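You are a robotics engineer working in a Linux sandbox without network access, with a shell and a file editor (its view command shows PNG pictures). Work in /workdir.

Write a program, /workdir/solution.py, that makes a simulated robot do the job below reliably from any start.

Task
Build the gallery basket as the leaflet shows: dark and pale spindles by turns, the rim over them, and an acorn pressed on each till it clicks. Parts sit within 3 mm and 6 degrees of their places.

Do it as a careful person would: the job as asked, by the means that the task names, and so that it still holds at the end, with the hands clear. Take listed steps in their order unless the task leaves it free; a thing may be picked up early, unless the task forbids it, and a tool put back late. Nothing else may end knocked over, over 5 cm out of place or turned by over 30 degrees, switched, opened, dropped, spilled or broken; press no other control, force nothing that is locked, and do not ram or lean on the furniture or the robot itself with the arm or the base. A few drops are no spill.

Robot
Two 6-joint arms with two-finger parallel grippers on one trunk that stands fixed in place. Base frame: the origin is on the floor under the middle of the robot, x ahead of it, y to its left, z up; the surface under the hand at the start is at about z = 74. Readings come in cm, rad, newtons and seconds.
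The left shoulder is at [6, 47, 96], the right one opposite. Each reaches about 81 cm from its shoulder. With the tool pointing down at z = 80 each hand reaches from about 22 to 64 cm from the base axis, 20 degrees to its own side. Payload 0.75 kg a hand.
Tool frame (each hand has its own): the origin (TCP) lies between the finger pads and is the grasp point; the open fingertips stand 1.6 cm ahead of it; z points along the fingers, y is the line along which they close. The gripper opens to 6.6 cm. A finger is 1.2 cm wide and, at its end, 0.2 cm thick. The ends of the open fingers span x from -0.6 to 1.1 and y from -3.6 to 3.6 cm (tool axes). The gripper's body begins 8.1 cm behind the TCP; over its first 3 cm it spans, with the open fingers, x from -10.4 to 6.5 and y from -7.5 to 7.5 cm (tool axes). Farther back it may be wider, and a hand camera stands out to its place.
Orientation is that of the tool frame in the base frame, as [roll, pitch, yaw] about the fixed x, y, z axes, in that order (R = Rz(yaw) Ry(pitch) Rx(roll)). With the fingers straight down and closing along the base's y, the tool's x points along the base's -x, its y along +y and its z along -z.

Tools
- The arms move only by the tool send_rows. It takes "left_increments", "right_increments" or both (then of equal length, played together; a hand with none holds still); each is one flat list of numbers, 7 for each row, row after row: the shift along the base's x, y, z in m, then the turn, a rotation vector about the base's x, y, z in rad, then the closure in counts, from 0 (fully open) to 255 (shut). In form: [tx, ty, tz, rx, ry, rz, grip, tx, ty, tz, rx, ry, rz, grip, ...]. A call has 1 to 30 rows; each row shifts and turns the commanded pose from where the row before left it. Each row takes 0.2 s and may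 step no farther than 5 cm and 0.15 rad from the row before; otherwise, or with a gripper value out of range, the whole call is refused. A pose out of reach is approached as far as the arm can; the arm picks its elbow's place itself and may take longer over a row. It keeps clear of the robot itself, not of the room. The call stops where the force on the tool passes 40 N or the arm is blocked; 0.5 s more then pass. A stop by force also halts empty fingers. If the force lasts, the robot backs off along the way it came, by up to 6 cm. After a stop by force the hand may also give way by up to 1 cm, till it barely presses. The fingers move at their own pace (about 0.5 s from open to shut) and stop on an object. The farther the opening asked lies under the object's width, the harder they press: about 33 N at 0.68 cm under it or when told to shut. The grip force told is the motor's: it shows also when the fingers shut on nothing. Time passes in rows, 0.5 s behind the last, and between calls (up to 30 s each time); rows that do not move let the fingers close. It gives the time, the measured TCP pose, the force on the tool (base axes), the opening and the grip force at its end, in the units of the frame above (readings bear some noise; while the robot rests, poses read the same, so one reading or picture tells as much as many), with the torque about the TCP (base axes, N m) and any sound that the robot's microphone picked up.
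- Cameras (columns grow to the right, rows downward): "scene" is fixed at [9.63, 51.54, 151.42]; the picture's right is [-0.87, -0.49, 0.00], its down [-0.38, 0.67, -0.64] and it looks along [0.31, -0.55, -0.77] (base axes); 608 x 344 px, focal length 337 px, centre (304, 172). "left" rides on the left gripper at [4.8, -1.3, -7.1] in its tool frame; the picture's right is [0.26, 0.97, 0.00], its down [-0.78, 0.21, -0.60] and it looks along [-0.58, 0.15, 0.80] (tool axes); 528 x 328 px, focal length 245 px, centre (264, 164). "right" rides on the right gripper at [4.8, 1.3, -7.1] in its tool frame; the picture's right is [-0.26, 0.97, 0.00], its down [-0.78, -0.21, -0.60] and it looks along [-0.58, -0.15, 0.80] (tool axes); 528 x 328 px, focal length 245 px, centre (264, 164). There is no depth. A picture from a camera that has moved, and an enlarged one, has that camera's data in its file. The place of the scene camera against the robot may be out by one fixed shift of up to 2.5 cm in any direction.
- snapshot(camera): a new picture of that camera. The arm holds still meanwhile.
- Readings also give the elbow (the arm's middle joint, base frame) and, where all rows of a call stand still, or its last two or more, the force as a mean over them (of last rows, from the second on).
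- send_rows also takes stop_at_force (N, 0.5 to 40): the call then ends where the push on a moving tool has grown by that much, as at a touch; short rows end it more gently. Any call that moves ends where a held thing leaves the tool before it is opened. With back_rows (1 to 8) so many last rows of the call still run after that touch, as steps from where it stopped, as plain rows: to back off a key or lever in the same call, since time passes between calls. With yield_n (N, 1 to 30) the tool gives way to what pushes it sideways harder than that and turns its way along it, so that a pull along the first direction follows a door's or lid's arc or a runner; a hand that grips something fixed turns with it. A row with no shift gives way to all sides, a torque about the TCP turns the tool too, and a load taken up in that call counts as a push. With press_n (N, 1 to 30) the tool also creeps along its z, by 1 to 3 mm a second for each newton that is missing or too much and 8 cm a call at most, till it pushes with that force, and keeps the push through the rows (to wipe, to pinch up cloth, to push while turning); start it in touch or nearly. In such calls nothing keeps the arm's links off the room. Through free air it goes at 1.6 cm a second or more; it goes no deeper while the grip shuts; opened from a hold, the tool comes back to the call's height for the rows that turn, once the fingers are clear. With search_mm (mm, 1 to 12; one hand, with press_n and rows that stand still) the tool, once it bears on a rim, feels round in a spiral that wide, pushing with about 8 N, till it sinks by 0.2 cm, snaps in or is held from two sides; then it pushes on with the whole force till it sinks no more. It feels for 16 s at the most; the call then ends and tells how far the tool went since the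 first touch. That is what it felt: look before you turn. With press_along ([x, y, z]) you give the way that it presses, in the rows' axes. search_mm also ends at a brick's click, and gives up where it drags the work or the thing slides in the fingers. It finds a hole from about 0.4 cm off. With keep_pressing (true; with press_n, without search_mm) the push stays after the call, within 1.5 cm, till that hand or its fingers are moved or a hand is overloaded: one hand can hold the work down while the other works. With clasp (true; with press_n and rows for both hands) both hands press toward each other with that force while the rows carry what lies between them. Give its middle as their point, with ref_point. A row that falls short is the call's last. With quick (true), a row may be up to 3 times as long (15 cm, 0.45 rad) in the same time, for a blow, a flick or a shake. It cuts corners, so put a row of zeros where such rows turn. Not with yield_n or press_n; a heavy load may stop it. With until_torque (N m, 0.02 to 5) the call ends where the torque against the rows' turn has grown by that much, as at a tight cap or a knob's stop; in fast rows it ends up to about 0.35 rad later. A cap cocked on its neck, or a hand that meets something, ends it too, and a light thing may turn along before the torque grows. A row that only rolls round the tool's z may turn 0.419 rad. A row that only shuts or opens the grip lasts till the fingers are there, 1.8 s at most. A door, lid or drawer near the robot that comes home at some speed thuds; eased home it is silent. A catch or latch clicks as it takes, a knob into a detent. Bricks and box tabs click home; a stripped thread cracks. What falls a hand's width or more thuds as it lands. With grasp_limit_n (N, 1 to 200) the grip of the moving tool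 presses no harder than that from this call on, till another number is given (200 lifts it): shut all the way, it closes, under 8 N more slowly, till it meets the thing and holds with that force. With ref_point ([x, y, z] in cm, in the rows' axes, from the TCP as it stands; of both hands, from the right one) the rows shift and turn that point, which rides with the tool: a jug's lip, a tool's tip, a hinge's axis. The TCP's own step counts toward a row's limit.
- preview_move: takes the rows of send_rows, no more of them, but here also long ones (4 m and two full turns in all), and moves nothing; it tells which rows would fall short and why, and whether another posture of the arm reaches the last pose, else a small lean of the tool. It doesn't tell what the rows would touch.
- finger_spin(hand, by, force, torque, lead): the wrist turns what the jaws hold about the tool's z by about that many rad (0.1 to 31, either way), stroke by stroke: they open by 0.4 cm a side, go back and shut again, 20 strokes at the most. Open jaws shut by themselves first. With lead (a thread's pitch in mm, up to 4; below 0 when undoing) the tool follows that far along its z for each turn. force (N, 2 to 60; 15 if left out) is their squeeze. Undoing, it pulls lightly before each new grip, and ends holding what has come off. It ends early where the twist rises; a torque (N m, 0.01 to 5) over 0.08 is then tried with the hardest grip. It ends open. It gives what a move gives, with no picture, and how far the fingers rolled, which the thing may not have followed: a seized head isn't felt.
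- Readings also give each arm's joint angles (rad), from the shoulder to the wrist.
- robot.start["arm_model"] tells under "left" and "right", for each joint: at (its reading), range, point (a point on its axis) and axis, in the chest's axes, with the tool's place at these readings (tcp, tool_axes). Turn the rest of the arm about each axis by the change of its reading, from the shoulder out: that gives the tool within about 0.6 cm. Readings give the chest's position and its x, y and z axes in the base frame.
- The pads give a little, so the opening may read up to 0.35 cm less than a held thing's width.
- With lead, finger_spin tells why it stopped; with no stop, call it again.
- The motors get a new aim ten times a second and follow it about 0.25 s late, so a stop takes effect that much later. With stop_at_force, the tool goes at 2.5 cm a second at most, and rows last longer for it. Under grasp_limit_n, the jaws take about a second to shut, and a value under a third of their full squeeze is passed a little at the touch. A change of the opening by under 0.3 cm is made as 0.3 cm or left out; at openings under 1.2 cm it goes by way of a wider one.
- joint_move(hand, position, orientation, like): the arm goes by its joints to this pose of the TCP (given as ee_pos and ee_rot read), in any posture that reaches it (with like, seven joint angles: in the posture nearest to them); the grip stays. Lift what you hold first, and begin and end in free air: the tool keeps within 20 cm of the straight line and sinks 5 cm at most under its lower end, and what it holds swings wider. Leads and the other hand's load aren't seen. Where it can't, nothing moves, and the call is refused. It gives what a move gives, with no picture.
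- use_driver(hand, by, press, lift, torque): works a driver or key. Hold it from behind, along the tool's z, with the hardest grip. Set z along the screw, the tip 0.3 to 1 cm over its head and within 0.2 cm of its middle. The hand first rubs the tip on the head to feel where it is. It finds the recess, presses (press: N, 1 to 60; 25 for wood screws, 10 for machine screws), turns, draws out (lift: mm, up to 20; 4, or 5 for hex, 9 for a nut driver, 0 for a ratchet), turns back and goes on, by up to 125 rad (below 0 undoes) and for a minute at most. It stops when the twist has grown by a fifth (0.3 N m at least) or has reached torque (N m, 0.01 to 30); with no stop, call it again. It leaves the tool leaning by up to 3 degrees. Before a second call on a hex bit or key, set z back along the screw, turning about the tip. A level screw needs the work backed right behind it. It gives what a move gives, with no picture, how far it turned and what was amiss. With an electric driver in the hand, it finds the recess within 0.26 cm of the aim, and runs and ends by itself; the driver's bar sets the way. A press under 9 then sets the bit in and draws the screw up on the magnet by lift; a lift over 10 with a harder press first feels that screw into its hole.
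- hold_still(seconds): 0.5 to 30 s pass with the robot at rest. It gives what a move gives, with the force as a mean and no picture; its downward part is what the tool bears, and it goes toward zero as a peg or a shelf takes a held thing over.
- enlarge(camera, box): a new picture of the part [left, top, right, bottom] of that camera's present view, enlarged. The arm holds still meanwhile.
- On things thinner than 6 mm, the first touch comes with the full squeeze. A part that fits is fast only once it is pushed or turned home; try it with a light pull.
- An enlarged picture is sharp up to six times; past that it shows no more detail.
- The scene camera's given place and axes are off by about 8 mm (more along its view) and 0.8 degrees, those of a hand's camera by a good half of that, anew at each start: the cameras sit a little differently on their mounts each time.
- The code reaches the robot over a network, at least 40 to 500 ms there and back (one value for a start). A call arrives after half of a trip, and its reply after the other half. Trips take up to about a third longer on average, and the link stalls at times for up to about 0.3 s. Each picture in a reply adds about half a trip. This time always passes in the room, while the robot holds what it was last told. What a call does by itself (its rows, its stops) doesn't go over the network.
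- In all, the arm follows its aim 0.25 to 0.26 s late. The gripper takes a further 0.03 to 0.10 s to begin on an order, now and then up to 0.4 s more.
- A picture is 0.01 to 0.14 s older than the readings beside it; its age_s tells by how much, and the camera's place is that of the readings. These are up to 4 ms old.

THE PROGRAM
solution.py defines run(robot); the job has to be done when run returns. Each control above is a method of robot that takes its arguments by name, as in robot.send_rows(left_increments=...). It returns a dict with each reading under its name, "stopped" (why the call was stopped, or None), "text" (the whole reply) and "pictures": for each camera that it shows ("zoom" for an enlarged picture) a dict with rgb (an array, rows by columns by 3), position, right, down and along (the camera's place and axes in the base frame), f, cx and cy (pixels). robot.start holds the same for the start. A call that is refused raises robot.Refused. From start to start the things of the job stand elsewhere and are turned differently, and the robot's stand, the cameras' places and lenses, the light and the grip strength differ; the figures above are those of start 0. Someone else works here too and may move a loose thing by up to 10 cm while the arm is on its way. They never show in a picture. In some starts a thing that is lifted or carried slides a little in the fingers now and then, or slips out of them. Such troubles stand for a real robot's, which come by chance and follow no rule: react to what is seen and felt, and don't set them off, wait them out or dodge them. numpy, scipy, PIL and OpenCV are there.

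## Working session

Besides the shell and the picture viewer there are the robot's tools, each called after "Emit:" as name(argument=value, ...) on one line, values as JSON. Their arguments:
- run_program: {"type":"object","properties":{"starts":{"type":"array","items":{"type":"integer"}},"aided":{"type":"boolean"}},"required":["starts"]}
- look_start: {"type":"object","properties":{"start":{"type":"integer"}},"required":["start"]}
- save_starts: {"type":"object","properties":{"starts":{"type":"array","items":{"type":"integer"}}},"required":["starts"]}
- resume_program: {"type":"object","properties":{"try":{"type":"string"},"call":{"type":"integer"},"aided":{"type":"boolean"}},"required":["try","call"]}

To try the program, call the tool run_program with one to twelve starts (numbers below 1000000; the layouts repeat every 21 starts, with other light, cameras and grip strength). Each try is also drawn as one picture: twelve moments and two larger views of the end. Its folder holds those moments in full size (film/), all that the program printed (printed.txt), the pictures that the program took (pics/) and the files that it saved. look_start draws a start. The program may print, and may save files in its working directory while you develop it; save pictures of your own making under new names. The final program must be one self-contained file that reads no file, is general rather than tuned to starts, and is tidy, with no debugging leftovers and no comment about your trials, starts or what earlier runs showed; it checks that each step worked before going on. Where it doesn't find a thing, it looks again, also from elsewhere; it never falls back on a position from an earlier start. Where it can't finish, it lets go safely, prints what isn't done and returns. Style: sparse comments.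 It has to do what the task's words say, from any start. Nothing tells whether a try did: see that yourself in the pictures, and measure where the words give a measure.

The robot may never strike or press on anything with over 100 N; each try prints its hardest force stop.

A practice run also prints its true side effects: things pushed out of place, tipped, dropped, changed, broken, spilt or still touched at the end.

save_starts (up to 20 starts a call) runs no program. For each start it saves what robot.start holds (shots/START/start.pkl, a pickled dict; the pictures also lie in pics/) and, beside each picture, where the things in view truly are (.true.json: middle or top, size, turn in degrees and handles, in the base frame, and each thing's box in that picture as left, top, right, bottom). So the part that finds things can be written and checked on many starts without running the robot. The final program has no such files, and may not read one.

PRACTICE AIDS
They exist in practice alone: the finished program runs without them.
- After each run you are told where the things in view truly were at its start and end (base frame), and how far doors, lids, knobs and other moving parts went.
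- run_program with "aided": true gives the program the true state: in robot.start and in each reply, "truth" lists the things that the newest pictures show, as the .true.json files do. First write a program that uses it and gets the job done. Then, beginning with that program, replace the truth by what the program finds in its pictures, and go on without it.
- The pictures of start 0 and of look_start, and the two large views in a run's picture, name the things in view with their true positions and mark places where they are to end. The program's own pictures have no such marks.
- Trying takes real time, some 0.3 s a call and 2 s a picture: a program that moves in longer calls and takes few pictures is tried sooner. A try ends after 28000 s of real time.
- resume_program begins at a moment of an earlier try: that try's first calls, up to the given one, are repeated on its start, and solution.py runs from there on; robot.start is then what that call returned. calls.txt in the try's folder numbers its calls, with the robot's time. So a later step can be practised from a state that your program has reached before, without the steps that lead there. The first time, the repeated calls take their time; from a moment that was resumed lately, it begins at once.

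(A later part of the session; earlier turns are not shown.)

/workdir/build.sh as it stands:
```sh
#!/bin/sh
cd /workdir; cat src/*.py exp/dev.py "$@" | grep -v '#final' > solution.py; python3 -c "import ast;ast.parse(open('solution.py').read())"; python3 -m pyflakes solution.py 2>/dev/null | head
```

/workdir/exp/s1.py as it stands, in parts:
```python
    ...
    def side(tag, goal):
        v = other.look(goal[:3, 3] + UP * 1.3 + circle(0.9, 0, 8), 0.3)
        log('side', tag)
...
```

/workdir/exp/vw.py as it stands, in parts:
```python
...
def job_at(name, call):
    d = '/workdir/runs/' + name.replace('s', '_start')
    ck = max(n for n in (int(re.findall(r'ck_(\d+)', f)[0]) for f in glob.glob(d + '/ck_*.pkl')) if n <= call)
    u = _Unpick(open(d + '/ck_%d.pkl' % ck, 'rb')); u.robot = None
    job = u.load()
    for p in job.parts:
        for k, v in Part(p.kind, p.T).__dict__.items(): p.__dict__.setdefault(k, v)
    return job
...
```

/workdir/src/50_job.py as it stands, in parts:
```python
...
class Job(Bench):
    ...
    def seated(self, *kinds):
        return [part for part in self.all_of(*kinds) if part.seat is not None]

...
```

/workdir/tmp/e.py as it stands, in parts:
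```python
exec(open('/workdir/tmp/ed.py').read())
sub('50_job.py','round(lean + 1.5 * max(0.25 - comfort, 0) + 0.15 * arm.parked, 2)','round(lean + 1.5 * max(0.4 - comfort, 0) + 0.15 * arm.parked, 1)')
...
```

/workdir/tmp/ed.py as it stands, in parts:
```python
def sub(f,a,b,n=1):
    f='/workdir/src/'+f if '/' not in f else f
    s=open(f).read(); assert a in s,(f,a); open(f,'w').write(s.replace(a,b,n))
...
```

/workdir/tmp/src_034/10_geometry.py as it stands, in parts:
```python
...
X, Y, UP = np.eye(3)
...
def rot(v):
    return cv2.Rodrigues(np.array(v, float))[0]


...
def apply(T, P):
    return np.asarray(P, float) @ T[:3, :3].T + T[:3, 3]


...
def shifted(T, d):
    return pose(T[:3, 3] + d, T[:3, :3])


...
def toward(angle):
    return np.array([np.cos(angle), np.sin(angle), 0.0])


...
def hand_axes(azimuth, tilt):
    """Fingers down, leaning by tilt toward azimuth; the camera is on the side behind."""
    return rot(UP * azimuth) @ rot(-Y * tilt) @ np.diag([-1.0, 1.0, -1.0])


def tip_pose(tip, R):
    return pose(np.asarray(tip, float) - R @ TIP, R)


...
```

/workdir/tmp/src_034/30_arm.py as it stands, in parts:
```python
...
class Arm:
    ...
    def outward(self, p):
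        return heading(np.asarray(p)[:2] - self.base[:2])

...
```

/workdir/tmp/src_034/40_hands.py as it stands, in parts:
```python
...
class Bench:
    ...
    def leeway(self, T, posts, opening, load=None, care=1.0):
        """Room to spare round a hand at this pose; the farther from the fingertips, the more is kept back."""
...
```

```bash
cd /workdir && cat src/20_vision.py
```

```text
# Turned parts as (radius, height) outlines, from the foot up.

DISH = np.array([(0, 0), (8.95, 0), (9.2, 0.25), (9.2, 1.55), (8.95, 1.8), (0, 1.8)])
RIM = np.array([(6.75, 0), (8.75, 0), (8.95, 0.2), (8.95, 1.0), (8.75, 1.2), (6.75, 1.2), (6.55, 1.0), (6.55, 0.2),
                (6.75, 0), (8.75, 0)])
ACORN = np.array([(0, 0), (0.8, 0), (0.94, 0.16), (0.94, 0.91), (0.82, 1.0), (0.84, 1.31), (0.7, 1.72), (0.55, 2.0),
                  (0.2, 2.25), (0, 2.39)])
SPINDLE = np.array([(0, 0), (0.27, 0), (0.39, 0.12), (0.39, 1.1), (0.74, 1.1), (0.74, 1.52), (0.52, 1.72), (0.66, 1.92),
                    (0.57, 2.27), (0.8, 2.85), (0.85, 3.12), (0.75, 4.11), (0.6, 5.21), (0.49, 6.0), (0.67, 6.41),
                    (0.58, 6.72), (0.74, 6.91), (0.74, 7.33), (0.39, 7.4), (0.39, 9.38), (0.27, 9.5), (0, 9.5)])
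TABLE_TONE = np.array([-0.295, -0.19, 4.8])
HOLES = circle(HOLE_CIRCLE, 0.0, 8)

# Cross-sections of a finger: height along the tool, x from, x to, y from, y to (y beyond the jaw's opening).
FINGER = np.array([(1.6, -0.3, 0.85, 0.0, 0.3), (-4.6, -2.6, 2.4, 0.55, 2.5), (-6.6, -2.8, 2.6, 0.65, 2.7)])

# Kinds of edge: colour mix that falls outward across it (None: any change), colour inside, colour outside.
EDGES = {"wood": ((1, 0, -1), "varnish", None), "hole": ((-1, 0, 0), None, "varnish"),
         "acorn": (None, "reddish", None), "pale": (None, "creamy", None), "dark": (None, "dim", None)}


def above(x, level, soft):
    return np.clip(0.5 + (x - level) / (2 * soft), 0, 1)


def tones(rgb):
    """Red against green, green against blue, and lightness."""
    return np.log(rgb + 4.0) @ np.array([[1, 0, 1 / 3], [-1, 1, 1 / 3], [0, -1, 1 / 3]])


def likeness(name, tone):
    a, b, light = np.moveaxis(tone, -1, 0)
    if name == "table":
        return above(-a - b, 0.25, 0.1)
    if name == "finger":
        return above(-light, -4.3, 0.15) * above(-abs(a + b), -0.3, 0.08)
    if name == "paper":
        return above(light, 4.9, 0.1) * above(-abs(a), -0.1, 0.04) * above(-abs(b), -0.13, 0.04)
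    if name == "pale":
        return above(b, 0.2, 0.04) * above(b - a, 0.07, 0.04) * above(-a, -0.3, 0.04) * above(light, 4.1, 0.2)
    if name == "creamy":
        return above(b, 0.1, 0.04) * above(b - a, 0.06, 0.04) * above(light, 4.1, 0.2)
    if name == "dim":
        return above(a + b, 0.0, 0.1) * above(-light - 0.6 * (a + b), -4.97, 0.08)
    if name == "reddish":
        return above(a - b, 0.1, 0.08) * above(a, 0.08, 0.08)
    red = above(a - b, 0.27, 0.08) * above(a, 0.33, 0.08)
    if name == "varnish":
        glare = above(a, -0.02, 0.06) * above(a - b, 0.02, 0.03) * above(light, 4.5, 0.1) * (1 - red)
        return np.maximum(likeness("wood", tone), glare)
    if name == "wood":
        return above(a, 0.21, 0.05) * above(b, 0.15, 0.05) * (1 - red)
    if name == "dark":
        return above(a, 0.17, 0.05) * above(b, 0.1, 0.05) * above(-light, -4.5, 0.15) * (1 - red)
    return red


class View:
    """A picture with its camera's pose and colour cast."""

    def __init__(self, picture, T, tool=None, opening=0.0, cast=0.0):
        self.rgb = np.ascontiguousarray(picture["rgb"], np.uint8)
        self.f, self.centre = picture["f"], np.array([picture["cx"], picture["cy"]]) - 0.5
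        self.size = np.array(self.rgb.shape[1::-1])
        self.T, self.tool, self.opening, self.cast = T, tool, opening, cast
        self.dish = None

    @property
    def eye(self):
        return self.T[:3, 3]

    def project(self, P):
        C = (P - self.eye) @ self.T[:3, :3]
        return self.centre + self.f * C[..., :2] / np.maximum(C[..., 2:], 1e-3)

    def on_level(self, uv, z):
        uv = np.asarray(uv, float)
        d = np.concatenate([(uv - self.centre) / self.f, np.ones(uv.shape[:-1] + (1,))], -1) @ self.T[:3, :3].T
        return self.eye + d * (z - self.eye[2]) / np.minimum(d[..., 2:], -1e-3)

    def scale(self, p):
        return self.f / max((p - self.eye) @ self.T[:3, 2], 1.0)

    def sample(self, uv):
        flat = np.clip(uv.reshape(-1, 2), -5, 5000).astype(np.float32)
        grid = np.resize(flat, (len(flat) // 1024 + 1, 1024, 2))
        out = cv2.remap(self.rgb, grid, None, cv2.INTER_LINEAR, borderMode=cv2.BORDER_REPLICATE)
        return out.reshape(-1, 3)[:len(flat)].reshape(uv.shape[:-1] + (3,)).astype(np.float32)

    def shows(self, name, rgb):
        return likeness(name, tones(rgb) - self.cast)

    def colour(self, name, P):
        return self.shows(name, self.sample(self.project(P)))

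    def against_dish(self, P):
        """Which points well above the dish have it as their background."""
        if self.dish is None:
            return np.zeros(len(P), bool)
        return (P[:, 2] > TABLE + 4) & (gap(self.on_level(self.project(P), TABLE + 1.2), self.dish) < DISH_R + 0.8)

    def sees(self, P, border=2.0, margin=0.06):
        """Which points are in the picture and not behind the camera's own fingers."""
        uv = self.project(P)
        seen = ((uv > border) & (uv < self.size - 1 - border)).all(-1)
        if self.tool is None or not seen.any():
            return seen
        back = inv(self.tool)
        eye, ends = apply(back, self.eye), apply(back, P[seen])
        clear = np.ones(len(ends), bool)
        for side in (1, -1):
            start, ray = eye * (1, side, 1) - Y * self.opening / 2, (ends - eye) * (1, side, 1)
            for normals, offsets in FINGER_SOLIDS:
                slope = ray @ normals.T
                cross = (offsets + margin - normals @ start) / np.where(abs(slope) < 1e-9, 1e-9, slope)
                enter = np.where(slope < 0, cross, 0).max(1)
                clear &= enter >= np.where(slope >= 0, cross, 0.985).min(1)
        seen[seen] = clear
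        return seen


def finger_solids():
    solids = []
    for a, b in zip(FINGER, FINGER[1:]):
        normals, offsets = [UP, -UP], [a[0], -b[0]]
        for column, axis, sign in ((1, X, -1), (2, X, 1), (3, Y, -1), (4, Y, 1)):
            n = unit(sign * (axis - UP * (b[column] - a[column]) / (b[0] - a[0])))
            normals.append(n)
            offsets.append(n @ (axis * a[column] + UP * a[0]))
        solids.append((np.array(normals), np.array(offsets)))
    return solids


FINGER_SOLIDS = finger_solids()


def outline(profile, eye, step):
    """Points and outward normals on the contour of a turned part, in its own frame."""
    rho, phi = np.hypot(eye[0], eye[1]) + 1e-6, heading(eye)
    d = np.diff(profile, axis=0)
    length = np.hypot(*d.T)
    n = np.c_[d[:, 1], -d[:, 0]] / length[:, None]
    level = profile[:-1, 0] * n[:, 0] - n[:, 1] * (eye[2] - profile[:-1, 1])
    rows = []
    for i, (r, z) in enumerate(profile[:-1]):
        if abs(level[i]) < abs(n[i, 0]) * rho:
            count = max(1, round(length[i] / step))
            along = profile[i] + d[i] * ((np.arange(count) + 0.5) / count)[:, None]
            rows.append(np.c_[along, np.tile(np.r_[np.arccos(level[i] / (n[i, 0] * rho)), n[i]], (count, 1))])
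        if i and n[i - 1, 0] * n[i, 1] > n[i - 1, 1] * n[i, 0]:
            count = max(2, round(np.pi * r / step))
            a = (np.arange(count) + 0.5) * np.pi / count
            a = a[(n[i, 0] * rho * np.cos(a) > level[i]) != (n[i - 1, 0] * rho * np.cos(a) > level[i - 1])]
            e = unit(np.c_[np.full(len(a), eye[2] - z), r - rho * np.cos(a)])
            rows.append(np.c_[np.tile((r, z), (len(a), 1)), a, e * np.sign(e @ (n[i] + n[i - 1]))[:, None]])
    r, z, a, nr, nz = np.tile(np.vstack(rows), (2, 1)).T
    a = phi + a * np.repeat([1, -1], len(a) // 2)
    P, N = np.c_[r * np.cos(a), r * np.sin(a), z], np.c_[nr * np.cos(a), nr * np.sin(a), nz]
    if profile[0, 0] > 0:
        return P, N
    heights = np.arange(0.02, profile[-1, 1], 0.06)
    rise = np.where(abs(z - eye[2]) < 1e-6, 1e-6, z - eye[2])
    passing = eye[:2] + (P - eye)[:, None, :2] * ((heights - eye[2]) / rise[:, None])[..., None]
    free = (np.linalg.norm(passing, axis=2) > np.interp(heights, profile[:, 1], profile[:, 0]) - 0.015).all(1)
    return P[free], N[free]


def bores(eye, top, radius, chamfer, which):
    """The visible edge of the dark part of chamfered holes."""
    out = circle(1.0, 0.0, 14)
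    centres = np.repeat(HOLES[list(which)], len(out), 0) + UP * top
    out = np.tile(out, (len(which), 1))
    P = centres + out * radius - UP * chamfer
    ray = eye - P
    covered = np.linalg.norm(out * radius + ray * (1, 1, 0) * chamfer / np.maximum(ray[:, 2:], 0.1), axis=1) > radius + chamfer
    N = unit(np.cross(ray, np.cross(UP, out)))
    return P[~covered], (N * np.sign((N * out).sum(1))[:, None])[~covered]


def past_rim(eye, P):
    """Which points the rim does not hide, all in its own frame."""
    radii = [gap(eye + (P - eye) * (z - eye[2]) / (P[:, 2:] - eye[2]), (0, 0)) for z in (0, RIM_TOP)]
    return (np.max(radii, 0) < RIM_IN - 0.15) | (np.min(radii, 0) > RIM_OUT + 0.15)


def round_model(kind, holes=range(8)):
    profile, bore = (DISH, (DISH_TOP, 0.39, 0.11)) if kind == "dish" else (RIM, (RIM_TOP, 0.42, 0.15))
    return lambda eye, step: [outline(profile, eye, step) + ("wood",)] + (
        [bores(eye, *bore, holes) + ("hole",)] if len(holes) else [])


def seek_edges(view, uv, normal, kind, reach):
    """Offset (px) of the likeliest edge along each normal, and whether there is one."""
    mix, inside, outside = EDGES[kind]
    s = np.arange(-np.ceil(reach) - 3, np.ceil(reach) + 3.1, 0.5)
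    line = uv[:, None] + normal[:, None] * s[:, None]
    side = normal[:, None, ::-1] * (0.8, -0.8)
    rgb = sum(view.sample(line + k * side) for k in (-1, 0, 1)) / 3
    fall = rgb[:, 3:-7] - rgb[:, 7:-3]
    fall = np.linalg.norm(fall, axis=2) if mix is None else fall @ np.array(mix, np.float32)
    score = fall * np.exp(-0.5 * (s[5:-5] / (1.2 * reach)) ** 2)
    if inside:
        share = view.shows(inside, rgb)
        score = score * np.maximum(share[:, :-10], share[:, 2:-8])
    score = score * (view.shows(outside, rgb[:, 10:]) if outside else 1 - 0.85 * share[:, 10:])
    peak = np.zeros(fall.shape, bool)
    peak[:, 1:-1] = (fall[:, 1:-1] >= fall[:, :-2]) & (fall[:, 1:-1] > fall[:, 2:])
    rows, best = np.arange(len(uv)), np.clip((score * peak).argmax(1), 1, fall.shape[1] - 2)
    a, b, c = (fall[rows, best + k] for k in (-1, 0, 1))
    offset = s[best + 5] + 0.25 * np.clip((a - c) / np.minimum(a - 2 * b + c, -1e-6), -1, 1)
    return offset, (score * peak)[rows, best] > 7


class Fit:
    """A pose fitted to edges in some views. Spread is the doubt about the first guess, in the given axes."""

    def __init__(self, views, model, T, spread, reach, axes=np.eye(3)):
        self.T, guess = T, T
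        # The seventh unknown is how far blur swells all outlines, in pixels.
        prior = np.eye(7)
        prior[:6, :6] = np.kron(np.eye(2), axes.T) / np.array(spread, float)[:, None]
        finest = max(view.scale(T[:3, 3]) for view in views)
        reaches = [2.5, 2.5]
        while reaches[0] < reach * finest:
            reaches.insert(0, min(reaches[0] * 1.7, reach * finest))
        self.share, self.count, self.doubt = 0.0, 0, np.eye(6)
        for pixels in reaches:
            J, miss, tried = self.measure(views, model, pixels, finest)
            if len(miss) < 6:
                return
            step, pull = np.zeros(7), prior @ np.r_[between(self.T, guess), 0]
            for soft in (1.0, 0.5, 0.3, 0.2, 0.2, 0.2):
                weight = 1 / (1 + ((miss - J @ step) / (soft * pixels)) ** 2) ** 2 / (0.4 * pixels) ** 2
                information = J.T @ (J * weight[:, None]) + prior.T @ prior
                step = np.linalg.solve(information, J.T @ (weight * miss) + prior.T @ pull)
            self.T = nudge(self.T, step[:6])
        self.doubt = np.linalg.inv(information)[:6, :6]
        self.count = int((abs(miss - J @ step) < 1.0).sum())
        self.share = self.count / tried
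        self.swell = step[6]  #dev

    def doubt_at(self, point):
        """The level doubt (cm) about a point that rides along."""
        carry = np.c_[np.eye(3), np.cross(np.eye(3), point - self.T[:3, 3]).T][:2]
        return np.sqrt(np.trace(carry @ self.doubt @ carry.T))

    def measure(self, views, model, pixels, finest):
        rows, misses, tried = [np.zeros((0, 6))], [np.zeros(0)], 1
        for view in views:
            scale = view.scale(self.T[:3, 3])
            for P, N, kind in model(apply(inv(self.T), view.eye), 3.0 / scale):
                P, N = apply(self.T, P), N @ self.T[:3, :3].T
                seen = view.sees(P, border=4.0) & ~(view.against_dish(P) & (kind == "wood"))
                if not seen.any():
                    continue
                P, N = P[seen], N[seen]
                flat = (N @ view.T[:3, :3])[:, :2]
                reach = max(2.5, pixels * scale / finest)
                if kind == "hole":
                    reach = min(reach, 0.35 * scale + 1)
                offset, found = seek_edges(view, view.project(P), unit(flat), kind, reach)
                gain = view.f / ((P - view.eye) @ view.T[:3, 2]) / np.linalg.norm(flat, axis=1)
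                rows.append((np.c_[N, np.cross(P - self.T[:3, 3], N)] * gain[:, None])[found])
                misses.append(offset[found])
                tried += len(P)
        misses = np.concatenate(misses)
        return np.c_[np.vstack(rows), np.ones(len(misses))], misses, tried


def table_grid(step, height=0.0):
    x, y = np.meshgrid(np.arange(14, 86, step), np.arange(-66, 66, step), indexing="ij")
    return np.stack([x, y, np.full(x.shape, TABLE + height)], -1)


def spot_round(view, kind):
    """Rough place of the dish or the rim lying on the table, and how well it matches."""
    grid = table_grid(0.5, 1.2)
    seen = view.sees(grid) & (gap(grid, view.eye) < 2.5 * (view.eye[2] - TABLE))
    wood, table = (view.colour(name, grid) * seen for name in ("wood", "table"))
    r = np.hypot(*np.mgrid[-13:13.1:0.5, -13:13.1:0.5])
    zones = ((r > 6.8) & (r < 8.8), (r < 5.8), (r > 10.2) & (r < 12.2))
    wanted = (wood - table, wood - table if kind == "dish" else table - wood, table - wood)
    score = np.min([cv2.filter2D(image.astype(np.float32), -1, (zone / zone.sum()).astype(np.float32))
                    for image, zone in zip(wanted, zones)], 0)
    best = np.unravel_index(ndimage.uniform_filter(score, 3).argmax(), score.shape)
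    return on_table(*grid[best][:2]), score[best]


def fit_round(view, kind, T, shift, lean):
    """Fits the dish or the rim from a rough guess, finding its turn from its holes."""
    spread = [shift] * 3 + [lean, lean, 1e-3]
    T = Fit([view], round_model(kind, ()), T, spread, min(shift * 1.5, 2.0)).T
    turns = np.radians(np.arange(-22.5, 22.5, 0.75))
    top = (DISH_TOP if kind == "dish" else RIM_TOP) - 0.15
    P = np.array([apply(T, HOLES @ rot(UP * turn).T + UP * top) for turn in turns])
    red, seen = view.sample(view.project(P))[..., 0], view.sees(P)
    shade = ((red - np.median(red, 0)) * seen).sum(1)
    return Fit([view], round_model(kind), T @ pose(R=rot(UP * turns[shade.argmin()])), spread[:5] + [0.05], 0.3)


def columns(views, kind, grid):
    """How well an upright spindle would stand out from its background at each place of the grid."""
    total, count = np.zeros(grid.shape[:-1]), np.zeros(grid.shape[:-1])
    for view in views:
        side = 1.4 * unit(np.cross(grid - view.eye, UP))
        for height in (4, 5.5, 7, 8.2, 9.5):
            P = grid + UP * height
            seen = view.sees(P, margin=0.2)
            total += seen * view.colour(kind, P) * (1 - (view.colour(kind, P + side) + view.colour(kind, P - side)) / 2)
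            count += seen
    return total / (count + 1)


def peaks(score, grid, apart, least):
    found = []
    for i in np.argsort(-score, None)[:(score > least).sum()]:
        p = grid.reshape(-1, 3)[i]
        if all(gap(p, other) > apart for other, _ in found):
            found.append((p, score.flat[i]))
    return found


def consensus(views, name, grid):
    """The share of views in which each point shows this colour."""
    seen = np.array([view.sees(grid, margin=0.3) for view in views])
    return (seen * [view.colour(name, grid) for view in views]).sum(0) / (seen.sum(0) + 0.5)


def find_rack(views, kind, others=()):
    """The feet of four spindles of one colour that stand in a row, away from the other feet."""
    grid = table_grid(0.5)[16:-16, 24:-16]
    score = columns(views, kind, grid)
    for foot in others:
        score[gap(grid, foot) < 7] = 0
    steps = np.arange(4)[:, None] * 5.0
    rows = np.array([p + steps * toward(a) for p, _ in peaks(score, grid, 3.0, 0.15)[:6] for a in np.arange(0, 6.28, 0.02)])
    if len(rows):
        votes = ndimage.map_coordinates(score, (2 * (rows - grid[0, 0])).T[:2], order=1)
        best = (votes.sum(0) + votes.min(0)).argmax()
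        log('rack', kind, votes[:, best], rows[best][[0, 3], :2].ravel())
        if np.sort(votes[:, best])[1] > 0.2:
            return rows[best]
    raise Trouble("the rack of %s spindles is not to be seen" % kind)


def find_acorns(views):
    grid = table_grid(0.4, 0.9)
    return peaks(ndimage.uniform_filter(consensus(views, "acorn", grid), 3), grid, 2.0, 0.4)


def find_standing(views, kind):
    grid = table_grid(0.5)
    return [pose(p + UP * (RACK_TOP - TENON)) for p, _ in peaks(columns(views, kind, grid), grid, 3.0, 0.45)]


def find_fallen(views, kind, level):
    """Poses of spindles that lie on their side at this level, with either end as the foot."""
    grid = table_grid(0.25, level + 0.8)
    colour = consensus(views, kind, grid).astype(np.float32)
    x, y = np.mgrid[-7:7.1:0.25, -7:7.1:0.25]
    yaws, scores = np.arange(0, np.pi, np.pi / 24), []
    for yaw in yaws:
        u, v = x * np.cos(yaw) + y * np.sin(yaw), y * np.cos(yaw) - x * np.sin(yaw)
        zones = [(abs(u - mid) < 1.4) & (abs(v) < 0.35) for mid in (-2.8, 0, 2.8)] + [
            (abs(u) < 4) & (abs(v - side) < 0.3) for side in (-1.7, 1.7)] + [(abs(abs(u) - 6.2) < 0.6) & (abs(v) < 0.35)]
        means = [cv2.filter2D(colour, -1, (zone / zone.sum()).astype(np.float32)) for zone in zones]
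        scores.append((np.min(means[:3], 0) + np.mean(means[:3], 0)) / 2 - np.max(means[3:], 0))
    best = yaws[np.argmax(scores, 0)]
    return [lying(p, best.flat[gap(grid, p).argmin()], SPINDLE[-1, 1] / 2) for p, _ in peaks(np.max(scores, 0), grid, 5.0, 0.3)]
```

```bash
cd /workdir && diff tmp/src_034/50_job.py src/50_job.py; for f in 10_geometry 20_vision 30_arm 35_room 40_hands; do diff tmp/src_034/$f.py src/$f.py; done; ls exp tmp | head -120
```

```text
369c369
<                         options.append((round(lean + 1.5 * max(0.25 - comfort, 0) + 0.15 * arm.parked, 2), arm, T))
---
>                         options.append((round(lean + 1.5 * max(0.4 - comfort, 0) + 0.15 * arm.parked, 1), arm, T))
378,379c378,379
<         arm.line(shifted(T, UP * 1.2), 0.7)
<         arm.settle(shifted(T, UP * 0.8), within=0.12)
---
>         arm.line(shifted(T, UP * 1.8), 0.7)
>         arm.settle(shifted(T, UP * 0.9), within=0.12)
484c484
<     except (Trouble, robot.Refused) as trouble:
---
>     except (Trouble, robot.Refused, np.linalg.LinAlgError) as trouble:
exp:
a1.py
a2.py
a3.py
a4.py
a5.py
a6.py
a7.py
a8.py
a9.py
ac.sh
acs.py
base.py
dev.py
drop.py
ds.py
e1.py
e10.py
e2.py
e3.py
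e4.py
e5.py
e6.py
e7.py
e8.py
e9.py
ent.py
ent2.py
ev.py
ev2.py
fit0.py
fun.py
funs.py
j1.py
j2.py
j3.py
job0.py
job1.py
jq.py
k1.py
lg.sh
lib1.py
m1.py
m10.py
m2.py
m3.py
m4.py
m5.py
m6.py
m7.py
m8.py
m9.py
n1.py
n2.py
off.py
p1.py
pk.py
plot.py
pushes.py
r1.py
r2.py
racks.py
rimfit.py
rp.py
s1.py
sb.sh
show.py
t1.py
t2.py
toppress.py
tops.py
vw.py

tmp:
a.png
args.py
b.png
b1.py
b2.py
b3.py
b4.py
cal_007_start26.pkl
cal_007_start5.pkl
ds_018s10.pkl
ds_018s4.pkl
ds_018s7.pkl
e.py
e1.py
e2.py
ed.py
ent.pkl
ent2_030.pkl
gf.py
j2.pkl
l10.txt
l2.txt
l4.txt
l7.txt
log.txt
pushes.npy
scenes0.png
scenes1.png
scenes2.png
sp.txt
src_029
src_030
src_031
src_033
src_034
sv_029s42.pkl
sv_029s43.pkl
sv_029s44.pkl
sv_029s45.pkl
sv_029s46.pkl
sv_029s47.pkl
sv_029s48.pkl
sv_029s49.pkl
sv_029s50.pkl
sv_029s51.pkl
sv_029s52.pkl
```

```bash
cd /workdir && cat exp/vw.py; cat exp/tops.py; python3 exp/tops.py 034 | head -30; ls runs/034_start93 | head -80
```

```text
import sys, glob, pickle, os, re
os.chdir('/workdir/tmp')
exec(compile(''.join(open(f).read() for f in sorted(glob.glob('/workdir/src/*.py')) + ['/workdir/exp/dev.py']), 'src', 'exec'))
def log(*a): print(*a)
_C = {}
def recs(name):
    d = '/workdir/runs/' + name.replace('s', '_start')
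    if d not in _C: _C.clear(); _C[d] = pickle.load(open(d + '/rec.pkl', 'rb'))
    return (d,) + _C[d]
def job_at(name, call):
    d = '/workdir/runs/' + name.replace('s', '_start')
    ck = max(n for n in (int(re.findall(r'ck_(\d+)', f)[0]) for f in glob.glob(d + '/ck_*.pkl')) if n <= call)
    u = _Unpick(open(d + '/ck_%d.pkl' % ck, 'rb')); u.robot = None
    job = u.load()
    for p in job.parts:
        for k, v in Part(p.kind, p.T).__dict__.items(): p.__dict__.setdefault(k, v)
    return job
def get(name, call, job=None):
    d, start, rec, base = recs(name)
    job = job or job_at(name, call)
    i = call - base - 1
    while not rec[i][2]['pictures']: i -= 1
    side = rec[i][1]['camera']; arm = getattr(job, side)
    p = dict(list(rec[i][2]['pictures'].values())[0]); p['rgb'] = cv2.imdecode(p['rgb'], 1)
    while rec[i][0] != 'send_rows' or side + '_increments' not in rec[i][1]: i -= 1
    arm.reply = rec[i][2]; ja = arm.reply[side + '_joint angles']
    arm.q = arm.chain.ik(read_pose(arm.reply, side), np.array([0, 0, 0, ja[4], 0, ja[6]]) * -arm.sign)
    view = View(p, arm.tool() @ arm.true_mount(), arm.tool(), arm.opening, np.median(arm.casts or [np.zeros(3)], 0))
    view.arm, view.q = arm, arm.q
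    return job, view
def draw(view, part, T, text=''):
    im = view.rgb[..., ::-1].copy()
    for P, N, k in part.edges(apply(inv(T), view.eye), 3 / view.scale(T[:3, 3])):
        P = apply(T, P)
        for uv in view.project(P[view.sees(P)]): cv2.circle(im, tuple(np.round(uv).astype(int)), 0, (0, 255, 0))
    cv2.putText(im, text, (2, 12), 0, 0.45, (0, 255, 255))
    return cv2.resize(im, (528, 328))
def sheet(ims, cols=3, scale=1):
    ims = ims + [np.zeros_like(ims[0])] * (-len(ims) % cols)
    cv2.imwrite('/workdir/tmp/a.png', cv2.resize(np.vstack([np.hstack(ims[k:k + cols]) for k in range(0, len(ims), cols)]), None, fx=scale, fy=scale, interpolation=cv2.INTER_AREA))
import re,glob,sys,numpy as np,collections
top=collections.defaultdict(lambda:[0,0,0]); grip=collections.Counter(); slides=[]
for d in sorted(sum([glob.glob('/workdir/runs/%s_*'%r) for r in sys.argv[1:]],[])):
    L=open(d+'/log.txt').read().split('\n'); 
    f=lambda s:np.array(s.split(),float)
    ev=[]; cur=None
    for l in L:
        if 'on top' in l:
            z=f(re.findall(r'\[([^]]*)\]',l)[1]); cur=dict(k='top',lean=np.arccos(min(-z[2],1)),p=[],snap=False); ev.append(cur)
        elif 'entered' in l: cur=dict(k='in',p=[],snap=False,lean=0); ev.append(cur)
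        elif cur and ' push ' in l:
            b=re.findall(r'\[([^]]*)\]',l); cur['p'].append((int(l.split('push')[1].split()[0]),f(b[1]),f(b[2])))
        elif cur and 'heard' in l and 'snap' in l: cur['snap']=True
        elif 'checkpoint' in l: cur=None
    n=0
    for e in ev:
        if e['k']=='top':
            if '033_start73' in d:
                n+=1
                if n>5: continue
            t=top[round(e['lean'],1)]; t[0]+=e['snap']; 
            if not e['snap']: t[1 if e['p'] and (e['p'][-1][1][2]<-0.55 or np.hypot(*e['p'][-1][1][:2])>.55) else 2]+=1
        elif e['p']:
            grip[(e['p'][-1][0],e['snap'])]+=1
            if not e['snap']: slides.append((e['p'][-1][0],round(-e['p'][-1][1][2],2),round(e['p'][-1][2][2]),d[-2:]))
for k in sorted(top): print('lean',k,'click/slid/stuck',top[k])
print(sorted(grip.items())); print(slides)
lean 0.0 click/slid/stuck [69, 0, 16]
lean 0.1 click/slid/stuck [5, 0, 1]
lean 0.2 click/slid/stuck [2, 0, 1]
lean 0.3 click/slid/stuck [2, 0, 0]
[]
[]
calls.txt
ck_1012.pkl
ck_1035.pkl
ck_1050.pkl
ck_1072.pkl
ck_1087.pkl
ck_111.pkl
ck_1110.pkl
ck_1126.pkl
ck_1149.pkl
ck_1156.pkl
ck_1173.pkl
ck_1195.pkl
ck_120.pkl
ck_1217.pkl
ck_1238.pkl
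ck_1260.pkl
ck_1276.pkl
ck_1303.pkl
ck_1317.pkl
ck_1334.pkl
ck_1359.pkl
ck_1383.pkl
ck_1399.pkl
ck_1420.pkl
ck_1432.pkl
ck_1449.pkl
ck_151.pkl
ck_154.pkl
ck_175.pkl
ck_228.pkl
ck_241.pkl
ck_259.pkl
ck_271.pkl
ck_289.pkl
ck_308.pkl
ck_335.pkl
ck_350.pkl
ck_369.pkl
ck_381.pkl
ck_400.pkl
ck_413.pkl
ck_443.pkl
ck_457.pkl
ck_471.pkl
ck_486.pkl
ck_502.pkl
ck_516.pkl
ck_533.pkl
ck_547.pkl
ck_564.pkl
ck_591.pkl
ck_618.pkl
ck_62.pkl
ck_644.pkl
ck_669.pkl
ck_686.pkl
ck_704.pkl
ck_718.pkl
ck_735.pkl
ck_753.pkl
ck_767.pkl
ck_786.pkl
ck_803.pkl
ck_820.pkl
ck_864.pkl
ck_87.pkl
ck_880.pkl
ck_900.pkl
ck_924.pkl
ck_946.pkl
ck_967.pkl
ck_990.pkl
errors.pkl
film
film.png
log.txt
pics
printed.txt
rec.pkl
```

```bash
cd /workdir && cat > exp/ph.py <<'EOF'
exec(open('/workdir/exp/vw.py').read())
def log(*a): pass
for s in (63, 73, 86, 93, 98):
    job = job_at('034s%d' % s, 9999)
    rows = []
    for acorn in job.seated('acorn'):
        posts, top, options = job.posts(acorn), apply(acorn.T, UP * 2), []
        for arm in job.arms:
            for roll in (np.pi / 2, -np.pi / 2):
                for lean in np.arange(0, 0.75, 0.05):
                    out = arm.outward(top)
                    T = tip_pose(top - toward(out) * 0.2 * lean, hand_axes(out, lean) @ rot(UP * roll))
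                    comfort = min(arm.comfort(T), arm.comfort(shifted(T, UP * 3)))
                    if comfort > 0 and job.leeway(T, posts, 2.6) > 0: options.append((arm.side[0], lean, comfort))
        out = []
        for parked in 'lr':
            for f in (lambda l, c, p: round(l + 1.5 * max(0.25 - c, 0) + 0.15 * p, 2), lambda l, c, p: round(2 * l + 2.5 * max(0.35 - c, 0) + 0.15 * p, 1)):
                a, l, c = min(options, key=lambda o: f(o[1], o[2], o[0] == parked))
                out.append('%s %.2f c%.2f' % (a, l, c))
        print(s, top[:2].round(), ' | '.join(out))
EOF
python3 exp/ph.py
```

```text
63 [42. -6.] r 0.00 c0.44 | r 0.00 c0.44 | r 0.00 c0.44 | r 0.00 c0.44
63 [36.  7.] l 0.00 c0.62 | l 0.00 c0.62 | l 0.00 c0.62 | l 0.00 c0.62
63 [37. -9.] r 0.00 c0.64 | r 0.00 c0.64 | r 0.00 c0.64 | r 0.00 c0.64
63 [32. -7.] r 0.00 c0.70 | r 0.00 c0.70 | l 0.15 c0.34 | r 0.00 c0.70
63 [31.  4.] r 0.00 c0.30 | r 0.00 c0.30 | l 0.00 c0.64 | l 0.00 c0.64
63 [44. -0.] r 0.15 c0.25 | r 0.20 c0.38 | l 0.20 c0.33 | l 0.20 c0.33
63 [42.  5.] l 0.00 c0.43 | l 0.00 c0.43 | l 0.00 c0.43 | l 0.00 c0.43
63 [29. -2.] r 0.00 c0.60 | r 0.00 c0.60 | l 0.00 c0.48 | l 0.00 c0.48
73 [36. -4.] r 0.00 c0.52 | r 0.00 c0.52 | l 0.10 c0.25 | r 0.00 c0.52
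73 [37.  7.] l 0.00 c0.60 | l 0.00 c0.60 | l 0.00 c0.60 | l 0.00 c0.60
73 [47. -4.] r 0.10 c0.24 | r 0.15 c0.37 | r 0.10 c0.24 | r 0.15 c0.37
73 [42.  9.] l 0.00 c0.53 | l 0.00 c0.53 | l 0.00 c0.53 | l 0.00 c0.53
73 [47.  7.] l 0.05 c0.25 | l 0.10 c0.38 | l 0.05 c0.25 | l 0.10 c0.38
73 [41. -6.] r 0.00 c0.47 | r 0.00 c0.47 | r 0.00 c0.47 | r 0.00 c0.47
73 [49.  1.] r 0.35 c0.23 | l 0.35 c0.36 | l 0.30 c0.28 | l 0.35 c0.36
73 [34.  2.] r 0.00 c0.32 | r 0.00 c0.32 | l 0.00 c0.49 | l 0.00 c0.49
86 [30. -1.] r 0.00 c0.57 | r 0.00 c0.57 | l 0.00 c0.49 | l 0.00 c0.49
86 [45. -1.] r 0.15 c0.24 | r 0.20 c0.37 | l 0.25 c0.33 | l 0.25 c0.33
86 [32.  4.] r 0.05 c0.34 | r 0.05 c0.34 | l 0.00 c0.63 | l 0.00 c0.63
86 [43.  5.] l 0.00 c0.35 | l 0.00 c0.35 | l 0.00 c0.35 | l 0.00 c0.35
86 [37.  7.] l 0.00 c0.59 | l 0.00 c0.59 | l 0.00 c0.59 | l 0.00 c0.59
86 [43. -6.] r 0.00 c0.43 | r 0.00 c0.43 | r 0.00 c0.43 | r 0.00 c0.43
86 [38. -9.] r 0.00 c0.64 | r 0.00 c0.64 | r 0.00 c0.64 | r 0.00 c0.64
86 [32. -7.] r 0.00 c0.69 | r 0.00 c0.69 | l 0.15 c0.33 | r 0.00 c0.69
93 [36. -6.] r 0.00 c0.61 | r 0.00 c0.61 | r 0.00 c0.61 | r 0.00 c0.61
93 [47.  4.] l 0.10 c0.29 | l 0.10 c0.29 | l 0.10 c0.29 | l 0.15 c0.39
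93 [33. -1.] r 0.00 c0.49 | r 0.00 c0.49 | l 0.00 c0.42 | l 0.00 c0.42
93 [41. -9.] r 0.00 c0.55 | r 0.00 c0.55 | r 0.00 c0.55 | r 0.00 c0.55
93 [47. -7.] r 0.00 c0.22 | r 0.05 c0.35 | r 0.00 c0.22 | r 0.05 c0.35
93 [49. -1.] r 0.25 c0.22 | r 0.30 c0.35 | l 0.35 c0.29 | l 0.35 c0.29
93 [36.  5.] l 0.00 c0.56 | l 0.00 c0.56 | l 0.00 c0.56 | l 0.00 c0.56
93 [41.  7.] l 0.00 c0.49 | l 0.00 c0.49 | l 0.00 c0.49 | l 0.00 c0.49
98 [49. -2.] r 0.25 c0.29 | r 0.25 c0.29 | l 0.40 c0.33 | l 0.40 c0.33
98 [47.  4.] l 0.15 c0.31 | l 0.15 c0.31 | l 0.15 c0.31 | l 0.15 c0.31
98 [35. -6.] r 0.00 c0.61 | r 0.00 c0.61 | r 0.00 c0.61 | r 0.00 c0.61
98 [42.  7.] l 0.00 c0.46 | l 0.00 c0.46 | l 0.00 c0.46 | l 0.00 c0.46
98 [36.  5.] l 0.00 c0.55 | l 0.00 c0.55 | l 0.00 c0.55 | l 0.00 c0.55
98 [40. -9.] r 0.00 c0.57 | r 0.00 c0.57 | r 0.00 c0.57 | r 0.00 c0.57
98 [46. -7.] r 0.00 c0.31 | r 0.00 c0.31 | r 0.00 c0.31 | r 0.00 c0.31
98 [34. -0.] r 0.00 c0.46 | r 0.00 c0.46 | l 0.00 c0.44 | l 0.00 c0.44
```

```bash
cd /workdir && python3 - <<'EOF'
exec(open('/workdir/tmp/ed.py').read())
sub('src/50_job.py' if False else '50_job.py', "round(lean + 1.5 * max(0.4 - comfort, 0) + 0.15 * arm.parked, 1)", "round(2 * lean + 2.5 * max(0.35 - comfort, 0) + 0.1 * arm.parked, 1)")
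EOF
cat tmp/ed.py; grep -n "2.5 \* max(0.35" src/50_job.py
```

```text
def sub(f,a,b,n=1):
    f='/workdir/src/'+f if '/' not in f else f
    s=open(f).read(); assert a in s,(f,a); open(f,'w').write(s.replace(a,b,n))
def swap(f,a,b,new):
    """replace from the start of a up to the start of b"""
    f='/workdir/src/'+f
    s=open(f).read(); i=s.index(a); j=s.index(b,i+1) if b else len(s); open(f,'w').write(s[:i]+new+s[j:])
369:                        options.append((round(2 * lean + 2.5 * max(0.35 - comfort, 0) + 0.1 * arm.parked, 1), arm, T))
```

```bash
cd /workdir && ./build.sh && tail -5 solution.py
```

```text
    return STEPS <= 0
def restore(robot, run, n):
    u = _Unpick(open(_os.path.join('/workdir/runs', run, 'ck_%d.pkl' % n), 'rb')); u.robot = robot
    _BASE[0] = n
    return u.load()
```

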